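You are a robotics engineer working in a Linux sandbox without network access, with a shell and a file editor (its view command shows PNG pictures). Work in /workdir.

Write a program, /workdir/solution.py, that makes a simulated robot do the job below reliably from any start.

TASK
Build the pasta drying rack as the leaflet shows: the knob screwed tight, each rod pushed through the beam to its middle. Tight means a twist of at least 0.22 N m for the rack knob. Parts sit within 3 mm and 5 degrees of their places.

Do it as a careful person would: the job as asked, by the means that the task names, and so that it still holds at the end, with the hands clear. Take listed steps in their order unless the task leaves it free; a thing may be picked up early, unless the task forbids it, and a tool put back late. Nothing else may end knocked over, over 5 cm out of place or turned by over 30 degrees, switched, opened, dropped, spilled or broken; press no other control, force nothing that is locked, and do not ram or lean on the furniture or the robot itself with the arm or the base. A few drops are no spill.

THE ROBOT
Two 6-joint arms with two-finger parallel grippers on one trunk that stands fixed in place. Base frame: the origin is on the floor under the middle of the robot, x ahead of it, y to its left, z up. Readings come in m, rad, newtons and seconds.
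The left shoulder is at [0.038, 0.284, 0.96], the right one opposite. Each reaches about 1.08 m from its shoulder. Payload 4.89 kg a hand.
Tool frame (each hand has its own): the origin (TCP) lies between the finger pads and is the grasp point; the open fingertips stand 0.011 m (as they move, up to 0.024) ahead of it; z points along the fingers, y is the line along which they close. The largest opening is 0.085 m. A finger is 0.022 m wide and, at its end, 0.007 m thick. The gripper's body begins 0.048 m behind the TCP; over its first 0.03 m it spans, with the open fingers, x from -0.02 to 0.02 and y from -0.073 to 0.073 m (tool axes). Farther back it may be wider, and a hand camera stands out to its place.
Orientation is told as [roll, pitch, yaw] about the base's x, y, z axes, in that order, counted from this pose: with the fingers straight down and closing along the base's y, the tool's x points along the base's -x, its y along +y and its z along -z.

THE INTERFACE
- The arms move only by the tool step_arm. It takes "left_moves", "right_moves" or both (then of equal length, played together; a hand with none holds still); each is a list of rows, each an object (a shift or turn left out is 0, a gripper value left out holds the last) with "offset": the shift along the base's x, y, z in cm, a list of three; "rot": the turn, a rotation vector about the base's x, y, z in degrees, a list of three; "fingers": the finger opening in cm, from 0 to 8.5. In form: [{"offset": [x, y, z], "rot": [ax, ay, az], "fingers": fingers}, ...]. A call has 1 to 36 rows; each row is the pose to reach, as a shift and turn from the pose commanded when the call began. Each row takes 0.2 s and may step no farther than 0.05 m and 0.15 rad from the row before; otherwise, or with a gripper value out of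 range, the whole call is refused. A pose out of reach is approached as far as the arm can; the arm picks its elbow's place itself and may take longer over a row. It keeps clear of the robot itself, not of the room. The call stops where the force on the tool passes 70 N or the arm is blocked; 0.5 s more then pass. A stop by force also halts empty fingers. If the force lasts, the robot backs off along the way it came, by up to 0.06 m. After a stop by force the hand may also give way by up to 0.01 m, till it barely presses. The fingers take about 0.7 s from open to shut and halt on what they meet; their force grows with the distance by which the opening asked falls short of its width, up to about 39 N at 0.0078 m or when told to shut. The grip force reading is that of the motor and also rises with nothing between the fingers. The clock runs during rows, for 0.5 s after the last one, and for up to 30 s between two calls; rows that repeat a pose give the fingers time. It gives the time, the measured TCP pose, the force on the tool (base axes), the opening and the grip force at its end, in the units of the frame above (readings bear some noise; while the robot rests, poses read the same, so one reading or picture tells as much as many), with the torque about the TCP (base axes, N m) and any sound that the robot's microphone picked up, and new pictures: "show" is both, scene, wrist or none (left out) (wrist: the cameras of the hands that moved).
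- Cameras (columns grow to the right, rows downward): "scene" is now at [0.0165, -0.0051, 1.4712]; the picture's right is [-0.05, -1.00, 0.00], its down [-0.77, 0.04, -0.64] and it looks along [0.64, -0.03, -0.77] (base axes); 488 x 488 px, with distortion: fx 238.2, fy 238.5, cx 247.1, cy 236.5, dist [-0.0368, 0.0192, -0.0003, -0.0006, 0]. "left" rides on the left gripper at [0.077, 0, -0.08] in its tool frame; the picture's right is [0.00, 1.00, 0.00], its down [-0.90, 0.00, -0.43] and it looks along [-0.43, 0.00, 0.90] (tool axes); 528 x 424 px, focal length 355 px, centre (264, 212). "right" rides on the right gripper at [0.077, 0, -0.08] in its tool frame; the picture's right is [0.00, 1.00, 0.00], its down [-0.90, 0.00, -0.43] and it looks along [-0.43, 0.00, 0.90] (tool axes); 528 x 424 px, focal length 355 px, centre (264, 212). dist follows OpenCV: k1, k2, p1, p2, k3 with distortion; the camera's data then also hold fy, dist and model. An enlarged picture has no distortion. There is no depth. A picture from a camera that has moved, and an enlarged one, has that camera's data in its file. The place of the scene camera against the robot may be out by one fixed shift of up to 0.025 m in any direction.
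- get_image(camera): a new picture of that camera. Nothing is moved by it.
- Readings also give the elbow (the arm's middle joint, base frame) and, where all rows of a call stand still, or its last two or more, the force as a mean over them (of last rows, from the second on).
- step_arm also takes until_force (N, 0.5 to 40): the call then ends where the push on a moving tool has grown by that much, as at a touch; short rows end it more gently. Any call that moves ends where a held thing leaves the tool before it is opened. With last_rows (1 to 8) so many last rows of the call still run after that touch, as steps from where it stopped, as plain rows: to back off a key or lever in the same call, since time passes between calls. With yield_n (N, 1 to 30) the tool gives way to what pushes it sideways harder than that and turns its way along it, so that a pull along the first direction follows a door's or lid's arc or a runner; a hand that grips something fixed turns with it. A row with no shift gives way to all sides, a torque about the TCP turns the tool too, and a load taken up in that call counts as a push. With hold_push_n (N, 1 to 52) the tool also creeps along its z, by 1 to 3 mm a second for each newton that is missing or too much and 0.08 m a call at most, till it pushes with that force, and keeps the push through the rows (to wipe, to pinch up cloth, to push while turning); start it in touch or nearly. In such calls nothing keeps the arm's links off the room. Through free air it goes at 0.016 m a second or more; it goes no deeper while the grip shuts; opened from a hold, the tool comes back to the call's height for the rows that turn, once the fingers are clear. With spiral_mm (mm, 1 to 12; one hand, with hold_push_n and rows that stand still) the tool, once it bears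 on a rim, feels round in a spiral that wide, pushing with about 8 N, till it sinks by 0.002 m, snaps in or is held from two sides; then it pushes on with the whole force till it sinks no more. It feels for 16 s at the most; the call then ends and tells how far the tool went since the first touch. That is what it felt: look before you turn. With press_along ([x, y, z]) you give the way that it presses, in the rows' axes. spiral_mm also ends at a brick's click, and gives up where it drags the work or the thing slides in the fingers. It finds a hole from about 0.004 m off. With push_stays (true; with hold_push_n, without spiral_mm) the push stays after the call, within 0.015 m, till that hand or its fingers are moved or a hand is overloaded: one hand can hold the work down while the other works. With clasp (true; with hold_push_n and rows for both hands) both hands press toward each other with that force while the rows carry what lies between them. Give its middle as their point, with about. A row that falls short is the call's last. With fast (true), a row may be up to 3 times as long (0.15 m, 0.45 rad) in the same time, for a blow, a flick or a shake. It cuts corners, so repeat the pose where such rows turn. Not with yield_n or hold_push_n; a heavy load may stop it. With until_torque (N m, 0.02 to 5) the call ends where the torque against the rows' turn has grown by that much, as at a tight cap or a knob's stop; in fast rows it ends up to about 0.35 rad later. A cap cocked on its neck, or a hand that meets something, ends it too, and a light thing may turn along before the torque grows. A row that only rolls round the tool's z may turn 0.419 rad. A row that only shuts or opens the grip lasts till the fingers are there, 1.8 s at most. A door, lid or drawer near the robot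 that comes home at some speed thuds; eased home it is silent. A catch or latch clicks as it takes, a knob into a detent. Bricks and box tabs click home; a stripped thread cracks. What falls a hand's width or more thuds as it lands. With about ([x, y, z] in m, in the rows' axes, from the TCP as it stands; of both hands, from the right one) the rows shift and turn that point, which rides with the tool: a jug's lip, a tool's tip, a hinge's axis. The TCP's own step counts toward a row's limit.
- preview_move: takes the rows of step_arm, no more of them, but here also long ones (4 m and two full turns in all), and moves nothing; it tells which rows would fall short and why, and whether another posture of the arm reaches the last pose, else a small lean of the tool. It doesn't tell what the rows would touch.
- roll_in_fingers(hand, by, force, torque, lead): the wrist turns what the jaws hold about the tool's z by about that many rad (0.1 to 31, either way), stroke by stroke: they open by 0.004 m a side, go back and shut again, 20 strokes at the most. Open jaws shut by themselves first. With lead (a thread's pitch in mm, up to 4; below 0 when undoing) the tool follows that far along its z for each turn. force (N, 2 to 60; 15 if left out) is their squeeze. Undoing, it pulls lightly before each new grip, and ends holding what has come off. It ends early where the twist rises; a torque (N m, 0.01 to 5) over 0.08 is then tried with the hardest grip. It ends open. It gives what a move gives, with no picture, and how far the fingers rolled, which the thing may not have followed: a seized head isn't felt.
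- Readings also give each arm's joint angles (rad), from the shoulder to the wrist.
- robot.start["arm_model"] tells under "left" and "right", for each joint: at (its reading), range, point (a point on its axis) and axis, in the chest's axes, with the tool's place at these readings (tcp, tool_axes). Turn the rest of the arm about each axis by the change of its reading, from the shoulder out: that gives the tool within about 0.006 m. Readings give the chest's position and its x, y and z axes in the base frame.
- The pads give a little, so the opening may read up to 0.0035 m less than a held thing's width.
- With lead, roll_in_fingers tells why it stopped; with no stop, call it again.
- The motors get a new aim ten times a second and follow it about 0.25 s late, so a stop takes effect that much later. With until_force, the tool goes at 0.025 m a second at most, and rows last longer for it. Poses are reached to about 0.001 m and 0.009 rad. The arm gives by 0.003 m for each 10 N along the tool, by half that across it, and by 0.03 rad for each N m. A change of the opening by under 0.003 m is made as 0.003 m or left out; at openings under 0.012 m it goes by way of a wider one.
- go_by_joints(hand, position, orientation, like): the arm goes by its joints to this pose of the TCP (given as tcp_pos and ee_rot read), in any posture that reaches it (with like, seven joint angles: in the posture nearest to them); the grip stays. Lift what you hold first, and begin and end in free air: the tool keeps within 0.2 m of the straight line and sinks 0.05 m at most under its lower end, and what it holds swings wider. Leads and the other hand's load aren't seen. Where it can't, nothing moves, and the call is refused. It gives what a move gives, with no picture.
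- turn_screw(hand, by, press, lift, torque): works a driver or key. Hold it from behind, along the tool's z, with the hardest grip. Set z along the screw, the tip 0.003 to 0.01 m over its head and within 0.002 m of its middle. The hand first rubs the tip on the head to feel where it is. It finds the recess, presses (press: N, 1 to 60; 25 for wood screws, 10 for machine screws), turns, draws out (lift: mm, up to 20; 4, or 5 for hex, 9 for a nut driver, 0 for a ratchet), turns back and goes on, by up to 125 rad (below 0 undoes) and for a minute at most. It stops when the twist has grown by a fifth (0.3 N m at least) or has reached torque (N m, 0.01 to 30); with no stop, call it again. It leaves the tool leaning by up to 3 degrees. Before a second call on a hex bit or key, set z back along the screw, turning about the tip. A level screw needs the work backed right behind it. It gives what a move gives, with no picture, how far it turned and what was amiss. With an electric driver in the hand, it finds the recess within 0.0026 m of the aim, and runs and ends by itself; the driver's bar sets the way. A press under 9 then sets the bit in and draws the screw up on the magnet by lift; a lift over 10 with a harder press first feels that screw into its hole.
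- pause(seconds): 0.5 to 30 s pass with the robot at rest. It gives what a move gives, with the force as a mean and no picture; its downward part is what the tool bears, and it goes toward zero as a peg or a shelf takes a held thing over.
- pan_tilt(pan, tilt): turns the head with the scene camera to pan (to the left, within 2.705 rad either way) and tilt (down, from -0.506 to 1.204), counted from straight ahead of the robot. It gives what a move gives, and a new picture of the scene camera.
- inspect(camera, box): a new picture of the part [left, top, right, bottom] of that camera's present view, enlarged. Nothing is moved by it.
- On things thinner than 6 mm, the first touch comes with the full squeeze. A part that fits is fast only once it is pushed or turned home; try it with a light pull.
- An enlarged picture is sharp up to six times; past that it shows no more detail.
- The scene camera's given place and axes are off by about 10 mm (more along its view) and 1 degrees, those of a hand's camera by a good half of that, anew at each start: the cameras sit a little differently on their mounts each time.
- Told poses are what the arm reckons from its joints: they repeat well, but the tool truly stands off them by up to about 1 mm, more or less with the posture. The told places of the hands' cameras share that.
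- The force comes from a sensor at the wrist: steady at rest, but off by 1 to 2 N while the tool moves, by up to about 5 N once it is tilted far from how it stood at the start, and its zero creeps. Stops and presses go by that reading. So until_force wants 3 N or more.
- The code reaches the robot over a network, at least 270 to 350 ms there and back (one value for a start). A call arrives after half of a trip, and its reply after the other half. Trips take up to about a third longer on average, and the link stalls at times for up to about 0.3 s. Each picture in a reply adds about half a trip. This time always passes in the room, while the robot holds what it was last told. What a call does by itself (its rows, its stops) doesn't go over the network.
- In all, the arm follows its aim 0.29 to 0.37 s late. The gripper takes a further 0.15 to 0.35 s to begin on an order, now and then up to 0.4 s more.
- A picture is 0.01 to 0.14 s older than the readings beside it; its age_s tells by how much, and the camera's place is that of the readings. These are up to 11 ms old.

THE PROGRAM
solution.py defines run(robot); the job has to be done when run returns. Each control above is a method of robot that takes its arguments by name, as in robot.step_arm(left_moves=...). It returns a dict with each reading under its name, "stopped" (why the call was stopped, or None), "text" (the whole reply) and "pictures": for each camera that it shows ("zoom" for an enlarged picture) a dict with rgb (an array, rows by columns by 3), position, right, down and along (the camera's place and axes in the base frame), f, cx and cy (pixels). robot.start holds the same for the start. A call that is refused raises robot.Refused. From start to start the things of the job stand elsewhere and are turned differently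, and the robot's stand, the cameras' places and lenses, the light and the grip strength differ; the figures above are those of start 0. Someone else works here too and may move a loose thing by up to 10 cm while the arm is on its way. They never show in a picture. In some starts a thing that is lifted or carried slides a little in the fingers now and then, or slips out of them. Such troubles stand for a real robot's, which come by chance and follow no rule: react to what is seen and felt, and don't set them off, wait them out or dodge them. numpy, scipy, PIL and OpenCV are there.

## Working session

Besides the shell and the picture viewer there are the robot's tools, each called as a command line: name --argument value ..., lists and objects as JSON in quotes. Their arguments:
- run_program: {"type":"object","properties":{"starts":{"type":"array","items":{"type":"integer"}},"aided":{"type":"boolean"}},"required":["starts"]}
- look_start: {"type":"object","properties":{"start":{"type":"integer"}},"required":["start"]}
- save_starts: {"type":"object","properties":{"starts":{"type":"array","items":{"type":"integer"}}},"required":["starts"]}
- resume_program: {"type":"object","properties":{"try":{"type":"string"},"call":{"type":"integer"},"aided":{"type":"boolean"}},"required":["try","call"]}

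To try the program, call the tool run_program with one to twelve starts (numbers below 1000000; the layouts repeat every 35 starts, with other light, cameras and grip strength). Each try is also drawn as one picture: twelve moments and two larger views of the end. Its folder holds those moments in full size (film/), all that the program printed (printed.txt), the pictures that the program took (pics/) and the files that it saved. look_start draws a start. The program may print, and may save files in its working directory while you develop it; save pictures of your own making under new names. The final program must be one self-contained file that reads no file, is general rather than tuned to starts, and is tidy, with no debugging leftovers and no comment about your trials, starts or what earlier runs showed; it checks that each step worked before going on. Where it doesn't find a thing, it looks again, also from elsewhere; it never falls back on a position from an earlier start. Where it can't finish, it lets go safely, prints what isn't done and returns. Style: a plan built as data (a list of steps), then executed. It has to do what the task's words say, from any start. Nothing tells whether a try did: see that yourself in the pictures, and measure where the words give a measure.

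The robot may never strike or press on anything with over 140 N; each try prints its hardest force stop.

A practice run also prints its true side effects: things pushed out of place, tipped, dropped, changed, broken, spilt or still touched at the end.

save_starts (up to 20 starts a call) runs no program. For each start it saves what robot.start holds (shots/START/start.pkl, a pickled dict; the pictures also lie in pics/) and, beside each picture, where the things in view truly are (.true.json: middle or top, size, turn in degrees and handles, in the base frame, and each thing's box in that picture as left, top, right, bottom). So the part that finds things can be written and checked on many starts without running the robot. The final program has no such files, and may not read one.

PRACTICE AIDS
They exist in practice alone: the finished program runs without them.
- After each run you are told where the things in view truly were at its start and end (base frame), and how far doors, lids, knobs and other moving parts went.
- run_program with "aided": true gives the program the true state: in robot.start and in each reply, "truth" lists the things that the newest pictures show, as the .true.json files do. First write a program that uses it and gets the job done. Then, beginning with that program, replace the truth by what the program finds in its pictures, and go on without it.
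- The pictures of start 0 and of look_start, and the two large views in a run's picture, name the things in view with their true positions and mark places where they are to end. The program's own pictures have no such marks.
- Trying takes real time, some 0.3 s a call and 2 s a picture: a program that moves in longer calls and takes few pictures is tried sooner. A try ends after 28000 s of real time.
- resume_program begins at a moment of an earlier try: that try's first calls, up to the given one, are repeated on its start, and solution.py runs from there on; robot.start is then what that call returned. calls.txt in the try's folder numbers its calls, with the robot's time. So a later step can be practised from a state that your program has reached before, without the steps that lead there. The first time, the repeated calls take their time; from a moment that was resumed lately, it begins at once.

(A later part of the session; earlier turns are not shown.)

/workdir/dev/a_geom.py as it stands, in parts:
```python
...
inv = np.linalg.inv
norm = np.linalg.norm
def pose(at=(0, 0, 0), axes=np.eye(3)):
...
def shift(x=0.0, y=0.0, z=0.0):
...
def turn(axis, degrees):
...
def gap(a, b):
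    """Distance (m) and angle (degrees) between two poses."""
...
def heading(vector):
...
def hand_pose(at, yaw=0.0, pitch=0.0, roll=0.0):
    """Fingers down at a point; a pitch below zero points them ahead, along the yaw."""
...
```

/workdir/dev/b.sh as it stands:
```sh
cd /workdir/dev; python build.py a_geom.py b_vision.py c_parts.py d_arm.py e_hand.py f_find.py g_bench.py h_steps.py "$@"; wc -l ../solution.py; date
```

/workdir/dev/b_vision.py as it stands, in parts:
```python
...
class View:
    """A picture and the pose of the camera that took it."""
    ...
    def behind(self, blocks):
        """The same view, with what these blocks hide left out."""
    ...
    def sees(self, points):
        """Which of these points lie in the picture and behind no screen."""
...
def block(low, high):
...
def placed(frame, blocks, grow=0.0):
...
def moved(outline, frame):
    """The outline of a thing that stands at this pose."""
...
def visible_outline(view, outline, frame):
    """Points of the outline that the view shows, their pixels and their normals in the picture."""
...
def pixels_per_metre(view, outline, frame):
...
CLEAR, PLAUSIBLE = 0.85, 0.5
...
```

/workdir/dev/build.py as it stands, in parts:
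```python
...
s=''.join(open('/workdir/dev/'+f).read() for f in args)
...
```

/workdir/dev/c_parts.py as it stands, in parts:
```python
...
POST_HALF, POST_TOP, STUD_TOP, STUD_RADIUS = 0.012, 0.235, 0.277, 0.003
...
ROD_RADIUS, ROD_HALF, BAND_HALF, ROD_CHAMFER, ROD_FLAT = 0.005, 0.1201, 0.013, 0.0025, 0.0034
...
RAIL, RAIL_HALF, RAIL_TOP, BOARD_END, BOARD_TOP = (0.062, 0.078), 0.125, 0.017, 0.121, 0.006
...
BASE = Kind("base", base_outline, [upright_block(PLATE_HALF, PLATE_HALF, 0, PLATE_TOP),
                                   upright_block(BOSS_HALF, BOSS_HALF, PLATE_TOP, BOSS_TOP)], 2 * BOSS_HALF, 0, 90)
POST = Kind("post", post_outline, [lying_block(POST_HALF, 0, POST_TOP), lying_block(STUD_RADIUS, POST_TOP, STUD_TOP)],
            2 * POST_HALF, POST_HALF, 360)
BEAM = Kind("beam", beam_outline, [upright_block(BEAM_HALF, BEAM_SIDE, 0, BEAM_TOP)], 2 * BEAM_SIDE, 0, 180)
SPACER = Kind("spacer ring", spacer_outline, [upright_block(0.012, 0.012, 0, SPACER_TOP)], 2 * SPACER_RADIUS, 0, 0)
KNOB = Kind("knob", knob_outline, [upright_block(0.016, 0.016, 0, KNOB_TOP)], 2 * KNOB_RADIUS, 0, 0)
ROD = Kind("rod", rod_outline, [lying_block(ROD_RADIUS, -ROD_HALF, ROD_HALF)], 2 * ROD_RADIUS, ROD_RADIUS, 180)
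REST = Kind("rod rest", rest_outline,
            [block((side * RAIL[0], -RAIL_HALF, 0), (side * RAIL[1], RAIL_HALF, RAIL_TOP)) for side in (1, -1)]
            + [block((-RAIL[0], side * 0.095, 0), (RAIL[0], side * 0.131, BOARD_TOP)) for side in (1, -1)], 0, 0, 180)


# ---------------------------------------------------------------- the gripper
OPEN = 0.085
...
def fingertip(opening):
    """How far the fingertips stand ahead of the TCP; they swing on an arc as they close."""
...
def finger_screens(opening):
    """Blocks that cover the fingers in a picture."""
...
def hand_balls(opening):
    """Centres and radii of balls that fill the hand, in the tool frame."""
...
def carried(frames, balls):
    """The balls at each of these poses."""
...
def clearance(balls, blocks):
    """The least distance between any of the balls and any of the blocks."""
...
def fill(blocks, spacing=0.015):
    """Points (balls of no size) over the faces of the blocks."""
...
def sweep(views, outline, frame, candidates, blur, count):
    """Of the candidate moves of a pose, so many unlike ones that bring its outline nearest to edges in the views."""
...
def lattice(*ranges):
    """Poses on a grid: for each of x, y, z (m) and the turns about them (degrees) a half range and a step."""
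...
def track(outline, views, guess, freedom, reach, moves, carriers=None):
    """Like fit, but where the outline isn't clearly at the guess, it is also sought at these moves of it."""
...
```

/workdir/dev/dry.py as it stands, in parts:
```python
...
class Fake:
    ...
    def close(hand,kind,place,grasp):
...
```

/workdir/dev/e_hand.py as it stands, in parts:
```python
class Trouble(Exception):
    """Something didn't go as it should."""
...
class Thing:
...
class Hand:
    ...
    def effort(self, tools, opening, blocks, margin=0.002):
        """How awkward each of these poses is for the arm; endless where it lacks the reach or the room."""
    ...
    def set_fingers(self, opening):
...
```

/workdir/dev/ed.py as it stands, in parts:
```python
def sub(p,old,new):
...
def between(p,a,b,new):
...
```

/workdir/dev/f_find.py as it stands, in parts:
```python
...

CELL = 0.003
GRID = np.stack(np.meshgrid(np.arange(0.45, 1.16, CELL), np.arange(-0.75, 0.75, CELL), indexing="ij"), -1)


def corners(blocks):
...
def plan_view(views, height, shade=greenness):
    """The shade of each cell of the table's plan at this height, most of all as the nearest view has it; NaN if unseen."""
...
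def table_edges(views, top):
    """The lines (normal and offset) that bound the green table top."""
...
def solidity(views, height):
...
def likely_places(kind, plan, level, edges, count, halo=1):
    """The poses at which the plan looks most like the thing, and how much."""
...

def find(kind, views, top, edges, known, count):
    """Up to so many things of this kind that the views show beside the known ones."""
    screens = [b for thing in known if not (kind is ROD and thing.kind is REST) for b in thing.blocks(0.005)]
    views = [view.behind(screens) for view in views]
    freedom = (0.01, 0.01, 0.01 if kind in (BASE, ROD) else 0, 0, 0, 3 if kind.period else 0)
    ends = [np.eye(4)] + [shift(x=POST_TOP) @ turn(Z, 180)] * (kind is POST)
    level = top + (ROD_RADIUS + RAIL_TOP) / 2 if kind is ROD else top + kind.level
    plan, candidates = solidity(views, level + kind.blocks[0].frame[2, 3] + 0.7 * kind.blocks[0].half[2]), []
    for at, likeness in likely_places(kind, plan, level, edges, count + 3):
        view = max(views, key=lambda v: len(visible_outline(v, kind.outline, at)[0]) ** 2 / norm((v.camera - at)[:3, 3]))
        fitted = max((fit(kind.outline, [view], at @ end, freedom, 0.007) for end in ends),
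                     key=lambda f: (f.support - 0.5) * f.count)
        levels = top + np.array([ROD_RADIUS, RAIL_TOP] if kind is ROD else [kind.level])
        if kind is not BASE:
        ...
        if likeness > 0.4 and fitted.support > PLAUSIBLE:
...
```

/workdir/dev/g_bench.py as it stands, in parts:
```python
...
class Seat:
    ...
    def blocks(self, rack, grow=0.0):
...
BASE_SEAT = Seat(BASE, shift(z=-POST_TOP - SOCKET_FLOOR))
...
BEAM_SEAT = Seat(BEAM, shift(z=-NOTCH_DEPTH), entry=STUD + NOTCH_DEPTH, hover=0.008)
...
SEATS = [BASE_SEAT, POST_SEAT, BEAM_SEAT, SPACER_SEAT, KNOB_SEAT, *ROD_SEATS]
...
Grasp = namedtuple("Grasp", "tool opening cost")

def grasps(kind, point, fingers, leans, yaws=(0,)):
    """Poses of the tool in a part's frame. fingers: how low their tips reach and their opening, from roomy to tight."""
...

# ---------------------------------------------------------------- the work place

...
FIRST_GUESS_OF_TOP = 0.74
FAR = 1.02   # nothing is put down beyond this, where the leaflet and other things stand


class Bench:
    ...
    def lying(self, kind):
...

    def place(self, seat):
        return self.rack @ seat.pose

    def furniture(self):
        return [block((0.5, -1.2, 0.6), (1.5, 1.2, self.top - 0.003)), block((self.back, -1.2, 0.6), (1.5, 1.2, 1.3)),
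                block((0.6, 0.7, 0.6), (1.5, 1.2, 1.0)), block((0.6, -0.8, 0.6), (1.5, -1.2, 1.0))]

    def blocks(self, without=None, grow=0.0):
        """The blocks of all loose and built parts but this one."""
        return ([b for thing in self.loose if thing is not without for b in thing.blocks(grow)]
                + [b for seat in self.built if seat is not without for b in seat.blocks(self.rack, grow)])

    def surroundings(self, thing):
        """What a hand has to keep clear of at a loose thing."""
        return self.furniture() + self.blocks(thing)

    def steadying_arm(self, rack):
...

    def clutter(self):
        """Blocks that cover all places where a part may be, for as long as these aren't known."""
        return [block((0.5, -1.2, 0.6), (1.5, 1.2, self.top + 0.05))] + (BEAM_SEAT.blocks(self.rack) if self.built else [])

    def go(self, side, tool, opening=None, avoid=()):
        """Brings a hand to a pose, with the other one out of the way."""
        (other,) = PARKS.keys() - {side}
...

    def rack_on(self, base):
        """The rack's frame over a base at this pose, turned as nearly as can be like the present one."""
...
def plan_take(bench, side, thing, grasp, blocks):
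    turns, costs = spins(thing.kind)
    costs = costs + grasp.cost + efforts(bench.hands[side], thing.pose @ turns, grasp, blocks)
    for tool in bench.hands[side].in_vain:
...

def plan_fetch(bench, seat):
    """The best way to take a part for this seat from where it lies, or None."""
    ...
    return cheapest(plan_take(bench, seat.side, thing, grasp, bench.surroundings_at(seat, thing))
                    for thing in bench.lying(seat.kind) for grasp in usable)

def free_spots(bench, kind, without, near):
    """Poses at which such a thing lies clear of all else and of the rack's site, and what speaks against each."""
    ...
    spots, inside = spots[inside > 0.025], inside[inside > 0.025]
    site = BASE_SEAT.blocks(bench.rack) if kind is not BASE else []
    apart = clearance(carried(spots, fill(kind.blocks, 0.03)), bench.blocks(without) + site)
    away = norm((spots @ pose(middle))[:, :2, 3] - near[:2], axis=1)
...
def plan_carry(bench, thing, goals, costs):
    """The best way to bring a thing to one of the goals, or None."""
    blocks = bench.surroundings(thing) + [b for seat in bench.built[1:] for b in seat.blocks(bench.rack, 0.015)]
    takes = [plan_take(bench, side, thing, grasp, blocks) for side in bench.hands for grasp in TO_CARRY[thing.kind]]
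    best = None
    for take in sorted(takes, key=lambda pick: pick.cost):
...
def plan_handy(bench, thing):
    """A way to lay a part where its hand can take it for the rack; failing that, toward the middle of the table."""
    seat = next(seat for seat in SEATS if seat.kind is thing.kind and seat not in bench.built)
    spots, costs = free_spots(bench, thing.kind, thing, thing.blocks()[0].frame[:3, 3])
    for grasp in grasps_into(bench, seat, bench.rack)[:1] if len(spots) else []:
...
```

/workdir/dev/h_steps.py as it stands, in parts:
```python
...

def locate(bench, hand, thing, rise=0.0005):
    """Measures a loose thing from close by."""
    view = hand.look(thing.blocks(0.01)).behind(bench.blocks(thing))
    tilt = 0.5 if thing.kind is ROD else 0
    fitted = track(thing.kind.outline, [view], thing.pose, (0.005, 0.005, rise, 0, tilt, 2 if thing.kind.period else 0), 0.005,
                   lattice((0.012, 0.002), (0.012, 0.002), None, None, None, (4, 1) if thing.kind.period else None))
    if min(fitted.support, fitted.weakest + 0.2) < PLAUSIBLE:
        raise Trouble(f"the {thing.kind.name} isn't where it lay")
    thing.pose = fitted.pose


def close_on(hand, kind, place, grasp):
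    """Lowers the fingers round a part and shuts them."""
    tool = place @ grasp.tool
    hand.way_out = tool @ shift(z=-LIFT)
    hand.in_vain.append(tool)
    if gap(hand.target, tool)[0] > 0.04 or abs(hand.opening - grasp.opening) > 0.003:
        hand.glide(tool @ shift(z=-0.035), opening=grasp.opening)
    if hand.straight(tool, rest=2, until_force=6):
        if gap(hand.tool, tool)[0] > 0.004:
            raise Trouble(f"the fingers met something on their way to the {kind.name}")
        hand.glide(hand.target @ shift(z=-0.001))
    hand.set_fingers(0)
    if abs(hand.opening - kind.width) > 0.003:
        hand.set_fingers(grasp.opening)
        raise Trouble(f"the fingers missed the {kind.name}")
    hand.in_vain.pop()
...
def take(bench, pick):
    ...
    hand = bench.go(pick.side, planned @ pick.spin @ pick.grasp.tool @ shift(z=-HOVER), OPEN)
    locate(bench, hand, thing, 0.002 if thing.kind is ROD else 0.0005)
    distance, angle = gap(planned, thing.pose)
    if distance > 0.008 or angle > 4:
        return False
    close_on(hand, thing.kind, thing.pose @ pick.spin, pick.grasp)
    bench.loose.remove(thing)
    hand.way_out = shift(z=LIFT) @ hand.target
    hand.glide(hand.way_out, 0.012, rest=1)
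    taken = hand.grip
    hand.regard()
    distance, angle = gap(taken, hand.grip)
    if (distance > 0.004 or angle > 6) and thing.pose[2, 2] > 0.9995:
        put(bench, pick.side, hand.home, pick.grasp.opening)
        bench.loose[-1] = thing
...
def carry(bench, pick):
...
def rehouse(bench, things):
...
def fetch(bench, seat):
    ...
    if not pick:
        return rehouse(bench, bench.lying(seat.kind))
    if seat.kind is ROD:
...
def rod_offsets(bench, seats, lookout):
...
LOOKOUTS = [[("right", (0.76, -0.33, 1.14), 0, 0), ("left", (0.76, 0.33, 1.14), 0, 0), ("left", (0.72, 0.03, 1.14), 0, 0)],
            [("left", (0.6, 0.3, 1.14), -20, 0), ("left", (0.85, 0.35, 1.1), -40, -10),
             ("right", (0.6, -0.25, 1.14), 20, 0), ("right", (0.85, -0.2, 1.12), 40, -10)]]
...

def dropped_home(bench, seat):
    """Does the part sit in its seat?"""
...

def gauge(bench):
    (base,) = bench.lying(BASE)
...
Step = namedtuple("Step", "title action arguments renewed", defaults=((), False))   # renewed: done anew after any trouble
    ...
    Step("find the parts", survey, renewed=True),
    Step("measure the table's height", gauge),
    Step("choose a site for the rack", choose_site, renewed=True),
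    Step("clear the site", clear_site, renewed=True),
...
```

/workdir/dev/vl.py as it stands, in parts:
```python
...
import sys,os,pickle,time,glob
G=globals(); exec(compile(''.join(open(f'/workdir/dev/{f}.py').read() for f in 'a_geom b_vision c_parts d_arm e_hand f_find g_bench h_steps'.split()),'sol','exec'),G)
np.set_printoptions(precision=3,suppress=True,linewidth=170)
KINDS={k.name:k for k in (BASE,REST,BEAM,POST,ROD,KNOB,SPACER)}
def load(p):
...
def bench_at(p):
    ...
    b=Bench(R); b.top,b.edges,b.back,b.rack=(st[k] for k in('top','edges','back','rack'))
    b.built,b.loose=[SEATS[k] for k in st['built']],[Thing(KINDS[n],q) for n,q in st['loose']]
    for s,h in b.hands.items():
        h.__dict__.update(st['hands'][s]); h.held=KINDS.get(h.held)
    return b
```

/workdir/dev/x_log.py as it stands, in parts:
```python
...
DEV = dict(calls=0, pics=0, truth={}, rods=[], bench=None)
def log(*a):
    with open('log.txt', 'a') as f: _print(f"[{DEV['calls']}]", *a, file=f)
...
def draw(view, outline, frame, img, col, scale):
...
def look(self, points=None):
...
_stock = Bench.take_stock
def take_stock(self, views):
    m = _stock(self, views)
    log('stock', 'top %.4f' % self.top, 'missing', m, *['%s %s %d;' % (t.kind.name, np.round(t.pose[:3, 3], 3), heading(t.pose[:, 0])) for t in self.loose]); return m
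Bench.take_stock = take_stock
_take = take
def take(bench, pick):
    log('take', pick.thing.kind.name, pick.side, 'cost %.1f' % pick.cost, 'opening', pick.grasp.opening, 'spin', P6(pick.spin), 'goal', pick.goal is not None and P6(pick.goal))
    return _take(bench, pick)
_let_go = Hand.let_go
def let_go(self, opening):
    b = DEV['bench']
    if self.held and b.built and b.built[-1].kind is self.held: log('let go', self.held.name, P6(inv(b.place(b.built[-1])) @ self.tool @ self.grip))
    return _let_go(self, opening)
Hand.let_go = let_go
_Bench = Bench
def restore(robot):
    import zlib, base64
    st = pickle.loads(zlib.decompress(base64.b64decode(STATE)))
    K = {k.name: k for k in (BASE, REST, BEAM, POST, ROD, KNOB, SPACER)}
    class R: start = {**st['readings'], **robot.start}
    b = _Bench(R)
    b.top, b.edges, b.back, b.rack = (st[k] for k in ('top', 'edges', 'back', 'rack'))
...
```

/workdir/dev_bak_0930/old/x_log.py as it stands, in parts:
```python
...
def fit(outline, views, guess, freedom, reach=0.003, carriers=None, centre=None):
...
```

```bash
cd /workdir/runs && for f in 02[2-4]_start*/log.txt 020_start*/log.txt 019_start*/log.txt; do [ -f $f ] && grep -H "PRINT" $f | grep -v "is built" | head -4 | cut -c1-190; done; ls
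```

```text
023_start8/log.txt:[79] PRINT push the first inner rod to its middle: it doesn't come right
023_start8/log.txt:[147] PRINT push the first inner rod to its middle: it doesn't come right
023_start8/log.txt:[277] PRINT push the second inner rod to its middle: it doesn't come right
023_start8/log.txt:[403] PRINT push the first middle rod to its middle: it doesn't come right
024_start39/log.txt:[63] PRINT clear the site: the spacer ring slipped out of the fingers
024_start39/log.txt:[242] PRINT push the first inner rod to its middle: the beam isn't where it was
024_start46/log.txt:[75] PRINT stand the post in the socket: the post slipped out of the fingers
024_start47/log.txt:[41] PRINT clear the site: the beam slipped out of the fingers
024_start47/log.txt:[51] PRINT clear the site: the beam isn't where it lay
024_start47/log.txt:[61] PRINT clear the site: the beam isn't where it lay
024_start47/log.txt:[71] PRINT clear the site: the beam isn't where it lay
024_start49/log.txt:[225] PRINT push the first inner rod to its middle: the beam isn't where it was
024_start50/log.txt:[70] PRINT stand the post in the socket: the post slipped out of the fingers
024_start50/log.txt:[134] PRINT stand the post in the socket: the post doesn't go home
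024_start53/log.txt:[51] PRINT clear the site: the fingers met something on their way to the post
024_start53/log.txt:[112] PRINT lay the parts ready: the fingers missed the knob
024_start54/log.txt:[69] PRINT set the base on the site: the base slipped out of the fingers
024_start54/log.txt:[99] PRINT lay the beam on the post: the fingers missed the beam
024_start54/log.txt:[242] PRINT push the second inner rod to its middle: the rod slipped out of the fingers
024_start54/log.txt:[396] PRINT push the second outer rod to its middle: neither hand can move the rod
020_start1/log.txt:[94] PRINT set the base on the site: the base slipped out of the fingers
020_start1/log.txt:[229] PRINT push the first inner rod to its middle: the left arm doesn't reach there
020_start1/log.txt:[238] PRINT push the first inner rod to its middle: the left arm doesn't reach there
020_start1/log.txt:[246] PRINT push the first inner rod to its middle: the left arm doesn't reach there
020_start11/log.txt:[269] PRINT push the first outer rod to its middle: the fingers met something on their way to the rod
020_start11/log.txt:[292] PRINT push the first outer rod to its middle: the fingers met something on their way to the rod
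020_start11/log.txt:[315] PRINT push the first outer rod to its middle: the fingers met something on their way to the rod
020_start11/log.txt:[338] PRINT push the first outer rod to its middle: the fingers met something on their way to the rod
020_start16/log.txt:[235] PRINT push the first inner rod to its middle: the beam isn't where it was
020_start16/log.txt:[273] PRINT push the first inner rod to its middle: the beam isn't where it was
020_start16/log.txt:[312] PRINT push the first inner rod to its middle: the beam isn't where it was
020_start16/log.txt:[351] PRINT push the first inner rod to its middle: the beam isn't where it was
020_start4/log.txt:[129] PRINT lay the beam on the post: the beam slipped out of the fingers
020_start4/log.txt:[139] PRINT lay the beam on the post: the beam isn't where it lay
020_start4/log.txt:[149] PRINT lay the beam on the post: the beam isn't where it lay
020_start4/log.txt:[159] PRINT lay the beam on the post: the beam isn't where it lay
020_start5/log.txt:[211] PRINT push the first inner rod to its middle: the rod isn't to be seen in the fingers
020_start5/log.txt:[293] PRINT push the first middle rod to its middle: the beam isn't where it was
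020_start5/log.txt:[324] PRINT find the parts: not to be found: rod
020_start5/log.txt:[340] PRINT find the parts: not to be found: rod
020_start6/log.txt:[273] PRINT push the second middle rod to its middle: the beam isn't where it was
020_start6/log.txt:[328] PRINT push the first outer rod to its middle: the fingers met something on their way to the rod
020_start6/log.txt:[351] PRINT push the first outer rod to its middle: the fingers met something on their way to the rod
020_start6/log.txt:[374] PRINT push the first outer rod to its middle: the fingers met something on their way to the rod
020_start8/log.txt:[225] PRINT push the first inner rod to its middle: the beam isn't where it was
020_start8/log.txt:[265] PRINT push the first inner rod to its middle: the beam isn't where it was
020_start8/log.txt:[305] PRINT push the first inner rod to its middle: the beam isn't where it was
020_start8/log.txt:[345] PRINT push the first inner rod to its middle: the beam isn't where it was
020_start9/log.txt:[294] PRINT push the second outer rod to its middle: the fingers met something on their way to the rod
019_start1/log.txt:[126] PRINT lay the beam on the post: the beam isn't where it lay
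019_start1/log.txt:[254] PRINT push the second inner rod to its middle: the rod isn't to be seen in the fingers
019_start1/log.txt:[256] PRINT free the hands: the rod slipped out of the fingers
019_start1/log.txt:[374] PRINT push the second outer rod to its middle: the fingers missed the rod
019_start7/log.txt:[108] PRINT lay the beam on the post: the fingers met something on their way to the beam
002_start0
003_start0
004_start0
005_start0
006_start0
007_start0
007_start11
007_start18
007_start9
008_start0
009_start0
010_start0
011_start0
012_start0
013_start0
014_start0
015_start0
016_start0
016_start1
016_start2
016_start3
016_start4
016_start5
016_start6
016_start7
016_start8
016_start9
017_start10
017_start11
017_start12
017_start13
017_start14
017_start15
017_start16
017_start17
017_start18
017_start19
018_start0
018_start1
018_start10
018_start7
019_start1
019_start2
019_start3
019_start7
020_start1
020_start11
020_start16
020_start4
020_start5
020_start6
020_start8
020_start9
021_start0
021_start1
021_start12
021_start13
021_start16
021_start2
021_start3
021_start5
021_start6
021_start7
021_start8
021_start9
022_start8
023_start8
024_start39
024_start40
024_start45
024_start46
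024_start47
024_start48
024_start49
024_start50
024_start51
024_start52
024_start53
024_start54
```

```bash
cd /workdir/dev && mkdir -p ../dev_bak_1000 && cp *.py *.sh ../dev_bak_1000/ && cat > /tmp/e1.py <<'EOF'
import sys; sys.path.insert(0,'/workdir/dev')
from ed import *
between('f_find.py','def find(kind, views, top, edges, known, count):',None,'''def flattened(thing, top):
    """The pose nearest to a thing's in which it lies flat on the table or, a rod, on its rest."""
    levels = top + np.array([ROD_RADIUS, RAIL_TOP] if thing.kind is ROD else [thing.kind.level])
    level = min(levels, key=lambda z: abs(z - thing.pose[2, 3]))
    return pose((*thing.pose[:2, 3], level)) @ turn(Z, heading(thing.pose[:, 0]))


def lies_flat(thing, top):
    return norm(corners(thing.blocks()) - corners(placed(flattened(thing, top), thing.kind.blocks)), axis=1).max() < 0.0045


def overlaps(thing, others):
    frame, half = thing.blocks()[0]
    axis = carried(frame, np.linspace(-1, 1, 21)[:, None] * (half[0], 0, 0, 0))
    return np.mean(clearance(axis[:, None], [b for other in others for b in other.blocks()]) < 0.001) > 0.4


def glimpse(kind, views, at, known):
    """Fits a thing that lies flat at about this pose, in the view that shows most of it beside the known things."""
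    screens = [b for thing in known if {kind, thing.kind} != {ROD, REST} for b in thing.blocks(0.005)]
    view = max((view.behind(screens) for view in views),
               key=lambda v: len(visible_outline(v, kind.outline, at)[0]) ** 2 / norm((v.camera - at)[:3, 3]))
    return fit(kind.outline, [view], at, (0.01, 0.01, 0.01 if kind in (BASE, ROD) else 0, 0, 0, 3 if kind.period else 0), 0.007)


def still_there(thing, views, top, others):
    fitted = glimpse(thing.kind, views, thing.pose, others)
    distance, angle = gap(fitted.pose, thing.pose)
    return lies_flat(thing, top) and fitted.support > PLAUSIBLE and distance < 0.01 and angle < 3


def find(kind, views, top, edges, known, count):
    """Up to so many things of this kind that the views show lying flat beside the known ones."""
    screens = [b for thing in known if {kind, thing.kind} != {ROD, REST} for b in thing.blocks(0.005)]
    ends = [np.eye(4)] + [shift(x=POST_TOP) @ turn(Z, 180)] * (kind is POST)
    level = top + (ROD_RADIUS + RAIL_TOP) / 2 if kind is ROD else top + kind.level
    plan = solidity([view.behind(screens) for view in views], level + kind.blocks[0].frame[2, 3] + 0.7 * kind.blocks[0].half[2])
    candidates, found = [], []
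    for at, likeness in likely_places(kind, plan, level, edges, count + 3):
        fitted = max((glimpse(kind, views, at @ end, known) for end in ends), key=lambda f: (f.support - 0.5) * f.count)
        if likeness > 0.4 and fitted.support > PLAUSIBLE:
            candidates.append((likeness * fitted.support, Thing(kind, fitted.pose)))
    for _, thing in sorted(candidates, key=lambda entry: -entry[0]):
        if kind is not BASE:
            thing.pose = flattened(thing, top)
        if not overlaps(thing, known + found):
            found.append(thing)
    return found[:count]


def suspects(kind, views, top, edges, known):
    """Where a part may lie that isn't clear of all else: narrow things on the green, dark or pale spots anywhere."""
    screens = [b for thing in known for b in thing.blocks(0.003)[thing.kind is BASE and not kind.period:]]
    views = [view.behind(screens) for view in views]
    if kind.period:
        plan, widest = solidity(views, top + 0.015), int(2 * kind.blocks[0].half[1] / CELL) + 6
        plan[cv2.morphologyEx(plan, cv2.MORPH_OPEN, np.ones((widest, widest))) > -0.5] = 0
    else:
        plan = plan_view(views, top + 0.03, lambda rgb: np.log(20 + rgb[..., 2]) * (1 if kind is SPACER else -1))
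        plan = np.nan_to_num(plan - np.nanmedian(plan[:, 150:350]))
    return [at for at, _ in likely_places(kind, plan * (GRID[..., 0] < FAR), top + kind.level, edges, 4, not kind.period)]


ATTITUDES = {POST: [np.eye(4), turn(Z, 180)], BEAM: [turn(X, roll) for roll in (0, 90, 180, 270)],
             KNOB: [np.eye(4), turn(Y, 180)] + [turn(Z, yaw) @ turn(Y, tilt) for yaw in range(0, 360, 45) for tilt in (55, 90, 135)]}


def recognise(kind, views, at, known):
    """The part that lies about here or somewhat higher, in any attitude and maybe on others; None if there is none."""
    at = at @ kind.blocks[0].frame
    spread = (0.024, 0.008), (0.015, 0.003), (0.02, 0.004), None, (12, 2), (4, 2)
    moves = shift(z=0.012) @ (lattice(*spread) if kind.period else lattice((0.018, 0.003), (0.018, 0.003), spread[2]))
    freedom = (0.005, 0.003, 0.003, 5 * (kind is not ROD), 2, 2) if kind.period else (0.003, 0.003, 0.003, 12, 12, 12)
    blur = np.clip(0.001 * pixels_per_metre(views[0], kind.outline, at), 1.5, 8)
    fits = []
    for attitude in ATTITUDES.get(kind, [np.eye(4)]):
        own = attitude @ inv(kind.blocks[0].frame)
        for start in sweep(views, moved(kind.outline, own), at, moves, blur, 4 if kind.period else 2):
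            fitted = fit(moved(kind.outline, own), views, start, freedom, 0.003)
            if fitted.support > 0.75 and fitted.count > 60 and not overlaps(Thing(kind, fitted.pose @ own), known):
                fits.append(fitted._replace(pose=fitted.pose @ own))
    return Thing(kind, max(fits, key=lambda f: f.support + f.weakest).pose) if fits else None
''')
sub('f_find.py','''CELL = 0.003
''','''CELL = 0.003
FAR = 1.02   # nothing is put down beyond this, where the leaflet and other things stand
''')
sub('g_bench.py','''FAR = 1.02   # nothing is put down beyond this, where the leaflet and other things stand
''','')
sub('c_parts.py','''BOARD_TOP)) for side in (1, -1)], 0, 0, 180)
''','''BOARD_TOP)) for side in (1, -1)], 0, 0, 180)
KINDS = (BASE, REST, BEAM, POST, ROD, KNOB, SPACER)
''')
between('g_bench.py','def grasps(kind, point','# ---------------------------------------------------------------- the work place','''def grasps(kind, point, fingers, leans, yaws=(0,), offsets=(0,)):
    """Poses of the tool in a part's frame. fingers: how low their tips reach and their opening, from roomy to tight."""
    out = []
    for (rank, (floor, opening)), lean, yaw, offset in product(enumerate(fingers), leans, yaws, offsets):
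        tool = hand_pose(point + offset * X, yaw, lean)
        balls = carried(tool, hand_balls(kind.width))
        tool = tool @ shift(z=(np.min(balls[:, 2] - balls[:, 3]) - floor) / -tool[2, 2])
        out.append(Grasp(tool, opening, 2 * rank + abs(lean) / 25 + 60 * abs(offset)))
    return out


def tipped(kind, degrees, up=Z):
    """The change of a part's pose as it tips by so much on the table: a long one about its length."""
    middle, half = kind.blocks[0]
    axes = turn(X if kind.period else Y, degrees)
    rise = (np.abs(up @ axes[:3, :3]) - np.abs(up)) @ half * (kind is not ROD)
    return pose(rise * up) @ middle @ axes @ inv(middle)


LEANS = (0, -15, -28, 15, 30, 45)
ROLLS = {ROD: range(-40, 41, 10), POST: (0, 25, -25), BEAM: (0, 18, -18, 28, -28)}
FINGERS = {BASE: [(0.0225, OPEN)], POST: [(-0.009, 0.045), (-0.003, 0.033)], BEAM: [(0.008, 0.045), (0.013, 0.034)],
           SPACER: [(0.001, 0.04), (0.001, 0.033)], KNOB: [(0.006, 0.05), (0.009, 0.042)],
           ROD: [(-0.0138, 0.028), (-0.009, 0.024), (-0.004, 0.02)]}
TO_CARRY = {BASE: grasps(BASE, 0.028 * Z, FINGERS[BASE], LEANS[:-1]),
            POST: grasps(POST, 0.12 * X, FINGERS[POST], LEANS, (0, 180)),
            BEAM: grasps(BEAM, 0.02 * Z, FINGERS[BEAM], LEANS),
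            SPACER: grasps(SPACER, 0.004 * Z, FINGERS[SPACER], LEANS),
            KNOB: grasps(KNOB, 0.016 * Z, FINGERS[KNOB], LEANS),
            ROD: grasps(ROD, 0 * X, FINGERS[ROD][-1:], LEANS, offsets=(0, 0.05, -0.05, 0.09, -0.09))}
TO_BUILD = {POST: grasps(POST, 0.08 * X, FINGERS[POST][:1], (45,)),
            BEAM: grasps(BEAM, 0.02 * Z, FINGERS[BEAM], (0, -10)),
            SPACER: grasps(SPACER, 0.004 * Z, FINGERS[SPACER], (0, -15)),
            KNOB: grasps(KNOB, 0.016 * Z, FINGERS[KNOB], (0,)),
            ROD: grasps(ROD, 0 * X, FINGERS[ROD], (-32,))}
# A fallen knob is turned about the line on which the fingers close. A fallen beam is taken by its top edges and set
# down tipped so far that it falls on its next face. STAGES: the tilts at which to set them down, the best first.
TO_RIGHT = {KNOB: [Grasp(hand_pose(0.0145 * Z, 0, lean) @ shift(z=0.006 - fingertip(KNOB.width)), 0.046, 0)
                   for lean in range(-180, 180, 15)],
            BEAM: [grasp._replace(tool=inv(tipped(BEAM, roll)) @ grasp.tool)
                   for roll, floor, opening in ((0, 0.013, 0.04), (90, 0.018, 0.036), (-90, 0.018, 0.036), (180, 0.022, 0.032))
                   for grasp in grasps(BEAM, 0.02 * Z, [(floor, opening)], LEANS[:-1], offsets=(0.026, -0.026, 0.07, -0.07))]}
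STAGES = {KNOB: (0, 90), BEAM: (0, 34, 124, 90, 180)}


def spins(kind, up=Z):
    """The turns under which a lying part can be taken, and what speaks against each.

    A long part that lies far off is taken with the hand leaning sideways; a square one then tips up as the fingers shut.
    """
    turns, costs = [], []
    for yaw, roll in product(np.arange(0, 360, kind.period or 15), ROLLS.get(kind, [0])):
        turns.append(turn(Z, yaw) @ tipped(kind, roll, up @ turn(Z, yaw)[:3, :3]))
        costs.append(abs(roll) / (25 if kind is ROD else 5))
    return np.array(turns), np.array(costs)


''')
sub('g_bench.py','''    def place(self, seat):
        return self.rack @ seat.pose
''','''    def place(self, seat):
        return self.rack @ seat.pose

    def things(self, without=None):
        """All known things, loose or built."""
        return [thing for thing in self.loose if thing is not without] + [Thing(s.kind, self.place(s)) for s in self.built]

    def lacking(self, kind):
        """How many things of this kind are neither built nor known to lie about."""
        return sum(seat.kind is kind for seat in SEATS[len(self.built):]) + (kind is REST) - len(self.lying(kind))

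    def strays(self):
        """The loose things that have fallen over or on others, the highest first."""
        return sorted((thing for thing in self.loose if not lies_flat(thing, self.top)), key=lambda thing: -thing.pose[2, 3])
''')
sub('g_bench.py','''        return sum(seat.kind is kind for seat in SEATS[len(self.built):]) +''','''        return sum(seat.kind is kind for seat in self.open_seats()) +''')
sub('g_bench.py','''    def things(self, without=None):''','''    def open_seats(self):
        return [seat for seat in SEATS if seat not in self.built]

    def things(self, without=None):''')
sub('g_bench.py','''        """What a hand has to keep clear of at a loose thing."""
        return self.furniture() + self.blocks(thing)
''','''        """What a hand has to keep clear of at a loose thing; the fingers may come down to what a stray one lies on."""
        return self.furniture() + placed(shift(z=-0.004 * (thing in self.strays())), self.blocks(thing))
''')
between('g_bench.py','    def clutter(self):','    def go(self','''    def clutter(self):
        """Blocks that cover all places where a part may be, for as long as these aren't known."""
        seats = self.open_seats()[:1] if self.built else []
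        return [block((0.5, -1.2, 0.6), (1.5, 1.2, self.top + 0.05))] + [b for seat in seats for b in seat.blocks(self.rack)]

''')
between('g_bench.py','    def take_stock(self, views):','    def rack_on(self','''    def take_stock(self, views):
        """The first time, finds all things in the views; later, follows the rack and forgets what isn't where it lay."""
        first = self.edges is None
        self.edges = table_edges(views, self.top)
        if self.built:
            for base in find(BASE, views, self.top, self.edges, self.things()[len(self.loose) + 1:], 1):
                rack = self.rack_on(flattened(base, self.top))
                distance, angle = gap(rack, self.rack)
                if distance > 0.006 or angle > 3:
                    self.rack = rack
        self.loose = [thing for thing in self.loose if still_there(thing, views, self.top, self.things(thing))]
        for kind in filter(self.lacking, KINDS if first else [REST]):
            for thing in find(kind, views, self.top, self.edges, self.things(), self.lacking(kind)):
                self.top = thing.pose[2, 3] if kind is BASE else self.top
                self.note(thing)

    def note(self, thing):
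        self.loose.append(thing)
        self.back = max(self.back, corners(thing.blocks())[:, 0].max() + 0.03)

''')
sub('g_bench.py','''    turns, costs = spins(thing.kind)
    costs = costs + grasp.cost''','''    turns, costs = spins(thing.kind, thing.pose[2, :3])
    costs = costs + grasp.cost''')
sub('g_bench.py','''def plan_fetch(bench, seat):''','''def due(bench, kind):
    """The parts to choose from. A rod that has left the rest goes first, since the growing rack may cover it."""
    return [thing for thing in bench.lying(kind) if thing.pose[2, 3] < bench.top + 0.011] or bench.lying(kind)


def plan_fetch(bench, seat):''')
sub('g_bench.py','''for thing in bench.lying(seat.kind) for grasp in usable)''','''for thing in due(bench, seat.kind) for grasp in usable)''')
sub('g_bench.py','''if kind is not BASE else []
    apart''','''if kind is not BASE and bench.rack is not None else []
    apart''')
sub('g_bench.py','''    takes = [plan_take(bench, side, thing, grasp, blocks) for side in bench.hands for grasp in TO_CARRY[thing.kind]]
''','''    usable = TO_RIGHT[thing.kind] if thing.kind in TO_RIGHT and thing in bench.strays() else TO_CARRY[thing.kind]
    takes = [plan_take(bench, side, thing, grasp, blocks) for side in bench.hands for grasp in usable]
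''')
sub('g_bench.py','''    seat = next(seat for seat in SEATS if seat.kind is thing.kind and seat not in bench.built)
''','''    seat = next(seat for seat in bench.open_seats() if seat.kind is thing.kind)
''')
open('/workdir/dev/g_bench.py','a').write('''

def plan_right(bench, thing):
    """A way to lay a stray part flat on a free spot or, where that takes more than one go, to turn it nearer to that."""
    spots, costs = free_spots(bench, thing.kind, thing, thing.blocks()[0].frame[:3, 3])
    for tilt in STAGES.get(thing.kind, [0]) if len(spots) else []:
        goals = [spots @ tipped(thing.kind, degrees) for degrees in {tilt, -tilt}]
        pick = plan_carry(bench, thing, np.vstack(goals), np.tile(costs, len(goals)))
        if pick:
            return pick
    return None


def plan_looks(bench, hand, thing):
    """The cost of the best two poses from which the hand's camera sees a thing from unlike sides, and these poses."""
    middle, points = thing.blocks()[0].frame, fill(thing.blocks(), 0.03)[:, :3] + 0.02 * Z
    tools = np.array([hand_pose(middle[:3, 3], yaw, lean) @ shift(z=-away)
                      for yaw, lean, away in product(range(0, 360, 30), (-30, -15, 15, 45), (0.16, 0.24))])
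    costs = hand.effort(tools, OPEN, bench.surroundings(None) + bench.clutter(), 0.02)
    ways = (tools @ hand.mount - middle)[:, :3, 3]
    for k in np.flatnonzero(np.isfinite(costs)):
        view = View(hand.lens, tools[k] @ hand.mount, screens=bench.blocks(grow=-0.002) + placed(tools[k], finger_screens(OPEN)))
        costs[k] += 5 * norm(ways[k]) - 10 * np.mean(view.sees(points))
    ways = (ways / norm(ways, axis=1)[:, None] @ middle[:3, :3])[:, bool(thing.kind.period):]
    pairs = np.where(norm(ways[:, None] - ways, axis=2) > 0.45, costs[:, None] + costs, np.inf)
    return pairs.min(), tools[list(np.unravel_index(pairs.argmin(), pairs.shape))]
''')
between('h_steps.py','def locate(bench','def close_on','''def locate(bench, hand, thing, rise=0.0005):
    """Measures a loose thing from close by."""
    view = hand.look(thing.blocks(0.01)).behind(bench.blocks(thing))
    level = pose(thing.pose[:3, 3]) @ turn(Z, heading(thing.pose[:, 0]))
    own, tilt = inv(level) @ thing.pose, 0.5 if thing.kind is ROD else 0
    pointed = thing.kind.period or abs(own[2, 2]) < 0.9
    fitted = track(moved(thing.kind.outline, own), [view], level, (0.005, 0.005, rise, 0, tilt, 2 if pointed else 0), 0.005,
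                   lattice((0.012, 0.002), (0.012, 0.002), None, None, None, (4, 1) if pointed else None))
    if min(fitted.support, fitted.weakest + 0.2) < PLAUSIBLE:
        raise Trouble(f"the {thing.kind.name} isn't where it lay")
    thing.pose = fitted.pose @ own


def examine(bench, kind, at):
    """Looks at a place from two sides. Returns the part that lies there, in whatever attitude, or None."""
    plans = {side: plan_looks(bench, hand, Thing(kind, at)) for side, hand in bench.hands.items()}
    side = min(plans, key=lambda side: plans[side][0])
    if not np.isfinite(plans[side][0]):
        return None
    tall = [b for b in bench.blocks() if corners([b])[:, 2].max() > at[2, 3] + 0.1]
    views = [bench.go(side, tool, OPEN, bench.clutter()).look(placed(at, kind.blocks, 0.03)).behind(tall) for tool in plans[side][1]]
    return recognise(kind, views, at, bench.things())


''')
sub('h_steps.py','''    hand.set_fingers(0)
    if abs(hand.opening - kind.width) > 0.003:
''','''    hand.set_fingers(0)
    half = kind.blocks[0].half
    if abs(hand.opening - kind.width * np.abs(grasp.tool[:3, 1]) @ half / half[1]) > 0.003:
''')
sub('h_steps.py','''    locate(bench, hand, thing, 0.002 if thing.kind is ROD else 0.0005)
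    distance, angle = gap(planned, thing.pose)
    if distance > 0.008 or angle > 4:
        return False
    close_on(hand, thing.kind, thing.pose @ pick.spin, pick.grasp)
    bench.loose.remove(thing)
''','''    bench.loose.remove(thing)
    locate(bench, hand, thing, 0.002 if thing.kind is ROD else 0.0005)
    distance, angle = gap(planned, thing.pose)
    if distance > 0.008 or angle > 4:
        bench.loose.append(thing)
        return False
    close_on(hand, thing.kind, thing.pose @ pick.spin, pick.grasp)
''')
sub('h_steps.py','''rehouse(bench, bench.lying(seat.kind))''','''rehouse(bench, due(bench, seat.kind))''')
between('h_steps.py','def dropped_home(bench, seat):','def gauge(bench):','''def check_seat(bench, seat):
    """Sees whether a part that was lost on its way has fallen into its seat, or lies by it."""
    if seat.kind is ROD:
        bench.built += [seat] * (rod_offsets(bench, [seat], bench.place(seat)) != [None])
        return
    thing = examine(bench, seat.kind, bench.place(seat))
    if thing:
        off = inv(bench.place(seat)) @ thing.pose
        square = gap(off, np.eye(4))[1] < 4 if seat is BEAM_SEAT else (off @ inv(seat.pose))[2, :3] @ seat.pose[2, :3] > 0
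        if square and norm(off[:3, 3]) < seat.rest + 0.004:
            bench.built.append(seat)
        else:
            bench.loose.append(thing)


def search(bench, kind, views, formerly, tried):
    """Examines the places where a lost thing may be till it is found."""
    scene = kind, views, bench.top, bench.edges, bench.things()
    places = [thing.pose for thing in find(*scene, bench.lacking(kind))]
    places += [flattened(thing, bench.top) for thing in formerly if thing.kind is kind and thing not in bench.loose]
    for at in places + suspects(*scene):
        if bench.lacking(kind) and not any(other.kind is kind and np.less(gap(other.pose, at), (0.012, 4)).all() for other in tried):
            tried.append(Thing(kind, at))
            thing = examine(bench, kind, at)
            if thing:
                bench.note(Thing(kind, flattened(thing, bench.top)) if lies_flat(thing, bench.top) else thing)


def survey(bench):
    def lost():
        return [kind for kind in KINDS if kind is not REST and bench.lacking(kind)]

    views, tried, formerly = [], [], bench.loose
    for lookouts in LOOKOUTS:
        views += [bench.go(side, hand_pose(*view), OPEN, bench.clutter()).look() for side, *view in lookouts]
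        bench.take_stock(views)
        for seat in bench.open_seats()[:1] if bench.built and not tried else []:
            if seat.kind in lost():
                check_seat(bench, seat)
        for kind in lost():
            search(bench, kind, views, formerly, tried)
        if bench.strays() or not lost():
            break
    else:
        raise Trouble(f"not to be found: {', '.join(kind.name for kind in lost())}")
    if bench.built == [BASE_SEAT]:
        bench.loose, bench.built = bench.things(), []
    return True


def tidy(bench):
    strays = bench.strays()
    if strays:
        pick = next(filter(None, (plan_right(bench, thing) for thing in strays)), None)
        if not pick:
            raise Trouble(f"neither hand gets at the fallen {strays[0].kind.name}")
        carry(bench, pick)
        survey(bench)
    return not strays


''')
sub('h_steps.py','''        off = inv(bench.place(seat)) @ thing.pose
        square = gap(off, np.eye(4))[1] < 4 if seat is BEAM_SEAT else (off @ inv(seat.pose))[2, :3] @ seat.pose[2, :3] > 0
        if square and norm(off[:3, 3]) < seat.rest + 0.004:
''','''        off, axis = inv(bench.place(seat)) @ thing.pose, 0 if seat.kind.period else 2
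        if norm(off[:3, 3]) < seat.rest + 0.004 and off[axis, axis] > (0.998 if seat.kind.period else 0.98):
''')
sub('h_steps.py','''    Step("measure the table's height", gauge),
''','''    Step("set right what has fallen", tidy, renewed=True),
    Step("measure the table's height", gauge),
''')
sub('x_log.py',"'missing', m,","'missing', [k.name for k in KINDS_ if self.lacking(k)],")
sub('x_log.py',"def log(*a):","KINDS_ = KINDS\ndef log(*a):")
open('/workdir/dev/x_log.py','a').write('''
_recognise = recognise
def recognise(kind, views, at, known):
    t = _recognise(kind, views, at, known); imgs = []
    for v in views:
        img = cv2.resize(v.rgb.clip(0, 255).astype(np.uint8), None, fx=1.2, fy=1.2, interpolation=cv2.INTER_CUBIC)
        draw(v, kind.outline, t.pose if t else at, img, (255, 0, 255) if t else (0, 255, 255), 1.2); imgs.append(cv2.resize(img, (634, 509)))
    DEV['pics'] += 1
    name = f"f{DEV['calls']:03d}_{DEV['pics']:03d}_examine_{kind.name[:6].strip()}"
    cv2.imwrite(name + '.jpg', np.hstack(imgs)[..., ::-1])
    m = t and t.blocks()[0].frame
    log('  examine', name, 'at', np.round((at @ kind.blocks[0].frame)[:3, 3], 3), round(heading(at[:, 0])), '->', t and ('mid', np.round(m[:3, 3], 4), 'x', np.round(m[:3, 0], 2), 'z', np.round(m[:3, 2], 2), 'flat', lies_flat(t, DEV['bench'].top)))
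    return t
''')
EOF
python /tmp/e1.py && sed -i 's/^KINDS={k.name:k for k in (BASE,REST,BEAM,POST,ROD,KNOB,SPACER)}/KN={k.name:k for k in KINDS}/; s/KINDS\[n\]/KN[n]/g; s/KINDS.get/KN.get/' vl.py dry.py && cat t_find.py; sh b.sh x_log.py
```

```text
import sys,time,glob,json,pickle
G={}; exec(''.join(open(f'/workdir/dev/{f}.py').read() for f in 'a_geom b_vision c_parts d_arm e_hand f_find g_bench h_steps'.split()),G); globals().update(G)
np.set_printoptions(precision=4,suppress=True,linewidth=170)
def load(f): return pickle.load(open(f,'rb'))
def lv(f):
    d=load(f); v=View(d,d['camera'],d['tool'],placed(d['tool'],finger_screens(d['opening']))); v.d=d; return v
def views(st): 
    vs=[lv(f) for f in sorted(glob.glob(f'/workdir/runs/01[67]_start{st}/v*.pkl'))]; return [vs[0],vs[2],vs[3]]
NAMES={BASE.name:'pasta rack base',POST.name:'rack post',BEAM.name:'rack beam',SPACER.name:'spacer ring',KNOB.name:'rack knob',ROD.name:'drying rod',REST.name:'rod rest'}
def truth(st,vs):
    T=json.load(open(f'/workdir/shots/{st}/pics/000_scene.true.json'))['things']
    have={t['name'] for t in T}
    return T+[t for n,t in vs[-1].d['truth'].items() if n not in have]
def err(kind,P,T):
    c=apply(P,[STUD_TOP/2,0,0]) if kind is POST else P[:3,3]
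    ts=[t for t in T if t['name']==NAMES[kind.name]]
    if not ts: return '?'
    t=min(ts,key=lambda t:norm(c[:2]-t['centre'][:2]))
    yaw=t['yaw']+(90 if t['tilt']==90 else 0)
    return '%.0f/%.0f'%(1000*norm(c[:2]-t['centre'][:2]),wrap(heading(P[:3,0])-yaw,kind.period) if kind.period else 0)
class R: pass
if __name__=='__main__':
  _find=G['find']; Z_=[]
  def find(kind,views,top,*a):
    out=_find(kind,views,top,*a)
    if kind is ROD: Z_[:]=[round(1000*(t.pose[2,3]-top)) for t in out]
    return out
  G['find']=find
  for st in map(int,sys.argv[1:]):
    vs=views(st); T=truth(st,vs); t0=time.time()
    r=R(); r.start=load(f'../shots/{st}/start.pkl'); b=Bench(r)
    miss=b.take_stock(vs)
    print(st,miss,'top %.4f'%b.top,' '.join('%s %s'%(t.kind.name[:4],err(t.kind,t.pose,T)) for t in b.loose),Z_,'%.0fs'%(time.time()-t0),flush=True)
    pickle.dump(dict(top=b.top,edges=b.edges,back=b.back,loose=[(t.kind.name,t.pose) for t in b.loose]),open(f'/workdir/dev/lay/{st}.pkl','wb'))
2184 ../solution.py
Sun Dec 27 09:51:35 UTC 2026
```

```bash
cd /workdir/dev && export OMP_NUM_THREADS=1 OPENBLAS_NUM_THREADS=1 && sed -i 's/miss=b.take_stock(vs)/b.take_stock(vs); miss=[k.name for k in KINDS if b.lacking(k)]; n=len(b.loose); b.take_stock(vs); miss+=["LOST %d"%(n-len(b.loose))]*(n!=len(b.loose))/' t_find.py && (python t_find.py 0 1 2 3 4 5 6 7 8 9 > /tmp/a.txt 2>&1 & python t_find.py 10 11 12 13 14 15 16 17 18 19 > /tmp/b.txt 2>&1; wait); cat /tmp/a.txt /tmp/b.txt
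```

```text
0 [] top 0.7387 base 0/0 rod  4/-0 beam 1/-0 post 1/0 rod 2/-0 rod 2/-0 rod 2/-0 rod 3/-0 rod 3/-0 rod 2/-0 knob 1/0 spac 1/0 [17, 17, 17, 17, 17, 17] 4s
1 [] top 0.7385 base 1/0 rod  4/-0 beam 2/-0 post 2/0 rod 1/-0 rod 2/-0 rod 1/-0 rod 1/-0 rod 1/-0 rod 0/-0 knob 1/0 spac 1/0 [17, 17, 17, 17, 17, 17] 4s
2 [] top 0.7378 base 2/0 rod  2/-0 beam 1/0 post 2/-0 rod 1/-0 rod 1/-0 rod 1/-0 rod 1/-0 rod 1/-0 rod 1/-0 knob 2/0 spac 2/0 [17, 17, 17, 17, 17, 17] 4s
3 [] top 0.7374 base 3/-0 rod  4/-0 beam 3/0 post 2/-0 rod 1/-1 rod 1/-0 rod 1/-0 rod 1/-0 rod 2/-0 rod 2/-0 knob 4/0 spac 2/0 [17, 17, 17, 17, 17, 17] 4s
4 [] top 0.7372 base 1/-0 rod  2/0 beam 4/0 post 4/0 rod 1/0 rod 2/0 rod 2/0 rod 1/0 rod 1/0 rod 1/0 knob 1/0 spac 1/0 [17, 17, 17, 17, 17, 17] 4s
5 [] top 0.7371 base 3/-0 rod  5/0 beam 3/0 post 1/-0 rod 2/0 rod 2/0 rod 3/0 rod 3/0 rod 2/0 rod 2/0 knob 4/0 spac 3/0 [17, 17, 17, 17, 17, 17] 4s
6 [] top 0.7385 base 1/-0 rod  5/-1 beam 0/0 post 1/-0 rod 1/-0 rod 1/-1 rod 0/-1 rod 0/-1 rod 1/-1 rod 1/-1 knob 1/0 spac 2/0 [17, 17, 17, 17, 17, 17] 4s
7 [] top 0.7392 base 1/-0 rod  3/0 beam 1/1 post 1/0 rod 1/0 rod 0/0 rod 0/0 rod 1/0 rod 1/0 rod 0/0 knob 2/0 spac 2/0 [17, 17, 17, 17, 17, 17] 4s
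8 [] top 0.7385 base 2/0 rod  1/0 beam 1/-0 post 2/-0 rod 1/0 rod 1/0 rod 1/0 rod 1/0 rod 2/0 rod 0/0 knob 2/0 spac 2/0 [17, 17, 17, 17, 17, 17] 4s
9 [] top 0.7385 base 1/0 rod  3/-0 beam 2/-0 post 1/0 rod 2/-0 rod 3/-0 rod 2/-0 rod 3/-0 rod 2/-0 rod 2/-0 knob 2/0 spac 2/0 [17, 17, 17, 17, 17, 17] 4s
10 [] top 0.7405 base 3/0 rod  3/-0 beam 3/0 post 3/-0 rod 1/-0 rod 1/-0 rod 1/-0 rod 1/-0 rod 1/-0 rod 1/-0 knob 3/0 spac 3/0 [17, 17, 17, 17, 17, 17] 4s
11 [] top 0.7394 base 1/0 rod  4/0 beam 1/-0 post 0/0 rod 1/0 rod 1/0 rod 1/0 rod 1/0 rod 1/0 rod 1/0 knob 1/0 spac 1/0 [17, 17, 17, 17, 17, 17] 4s
12 [] top 0.7372 base 3/0 rod  4/0 beam 3/0 post 4/0 rod 2/0 rod 1/0 rod 2/0 rod 2/0 rod 1/0 rod 2/0 knob 4/0 spac 3/0 [17, 17, 17, 17, 17, 17] 4s
13 [] top 0.7392 base 2/0 rod  2/-0 beam 1/-0 post 1/0 rod 2/-0 rod 2/-0 rod 1/-0 rod 1/-0 rod 2/-0 rod 1/-0 knob 1/0 spac 2/0 [17, 17, 17, 17, 17, 17] 4s
14 [] top 0.7384 base 4/-0 rod  3/0 beam 3/0 post 3/0 rod 3/0 rod 3/0 rod 3/0 rod 3/0 rod 3/0 rod 3/0 knob 4/0 spac 4/0 [17, 17, 17, 17, 17, 17] 4s
15 [] top 0.7392 base 2/0 rod  5/1 beam 1/-0 post 1/0 rod 2/1 rod 2/1 rod 1/0 rod 2/0 rod 2/1 rod 2/0 knob 1/0 spac 1/0 [17, 17, 17, 17, 17, 17] 4s
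16 [] top 0.7385 base 1/0 rod  4/0 beam 0/-0 post 2/0 rod 1/0 rod 2/0 rod 2/0 rod 2/0 rod 1/0 rod 1/0 knob 2/0 spac 2/0 [17, 17, 17, 17, 17, 17] 4s
17 [] top 0.7399 base 1/-1 rod  4/-0 beam 1/0 post 1/-0 rod 1/-0 rod 1/-0 rod 0/-0 rod 1/-0 rod 1/-0 rod 1/-0 knob 1/0 spac 1/0 [17, 17, 17, 17, 17, 17] 4s
18 [] top 0.7388 base 2/-0 rod  4/0 beam 4/0 post 5/0 rod 1/0 rod 1/0 rod 2/0 rod 1/0 rod 1/0 rod 1/0 knob 1/0 spac 4/0 [17, 17, 17, 17, 17, 17] 4s
19 [] top 0.7382 base 1/-0 rod  3/0 beam 1/-0 post 2/-0 rod 0/-0 rod 1/0 rod 0/0 rod 2/0 rod 1/0 rod 2/0 knob 3/0 spac 3/0 [17, 17, 17, 17, 17, 17] 4s
```

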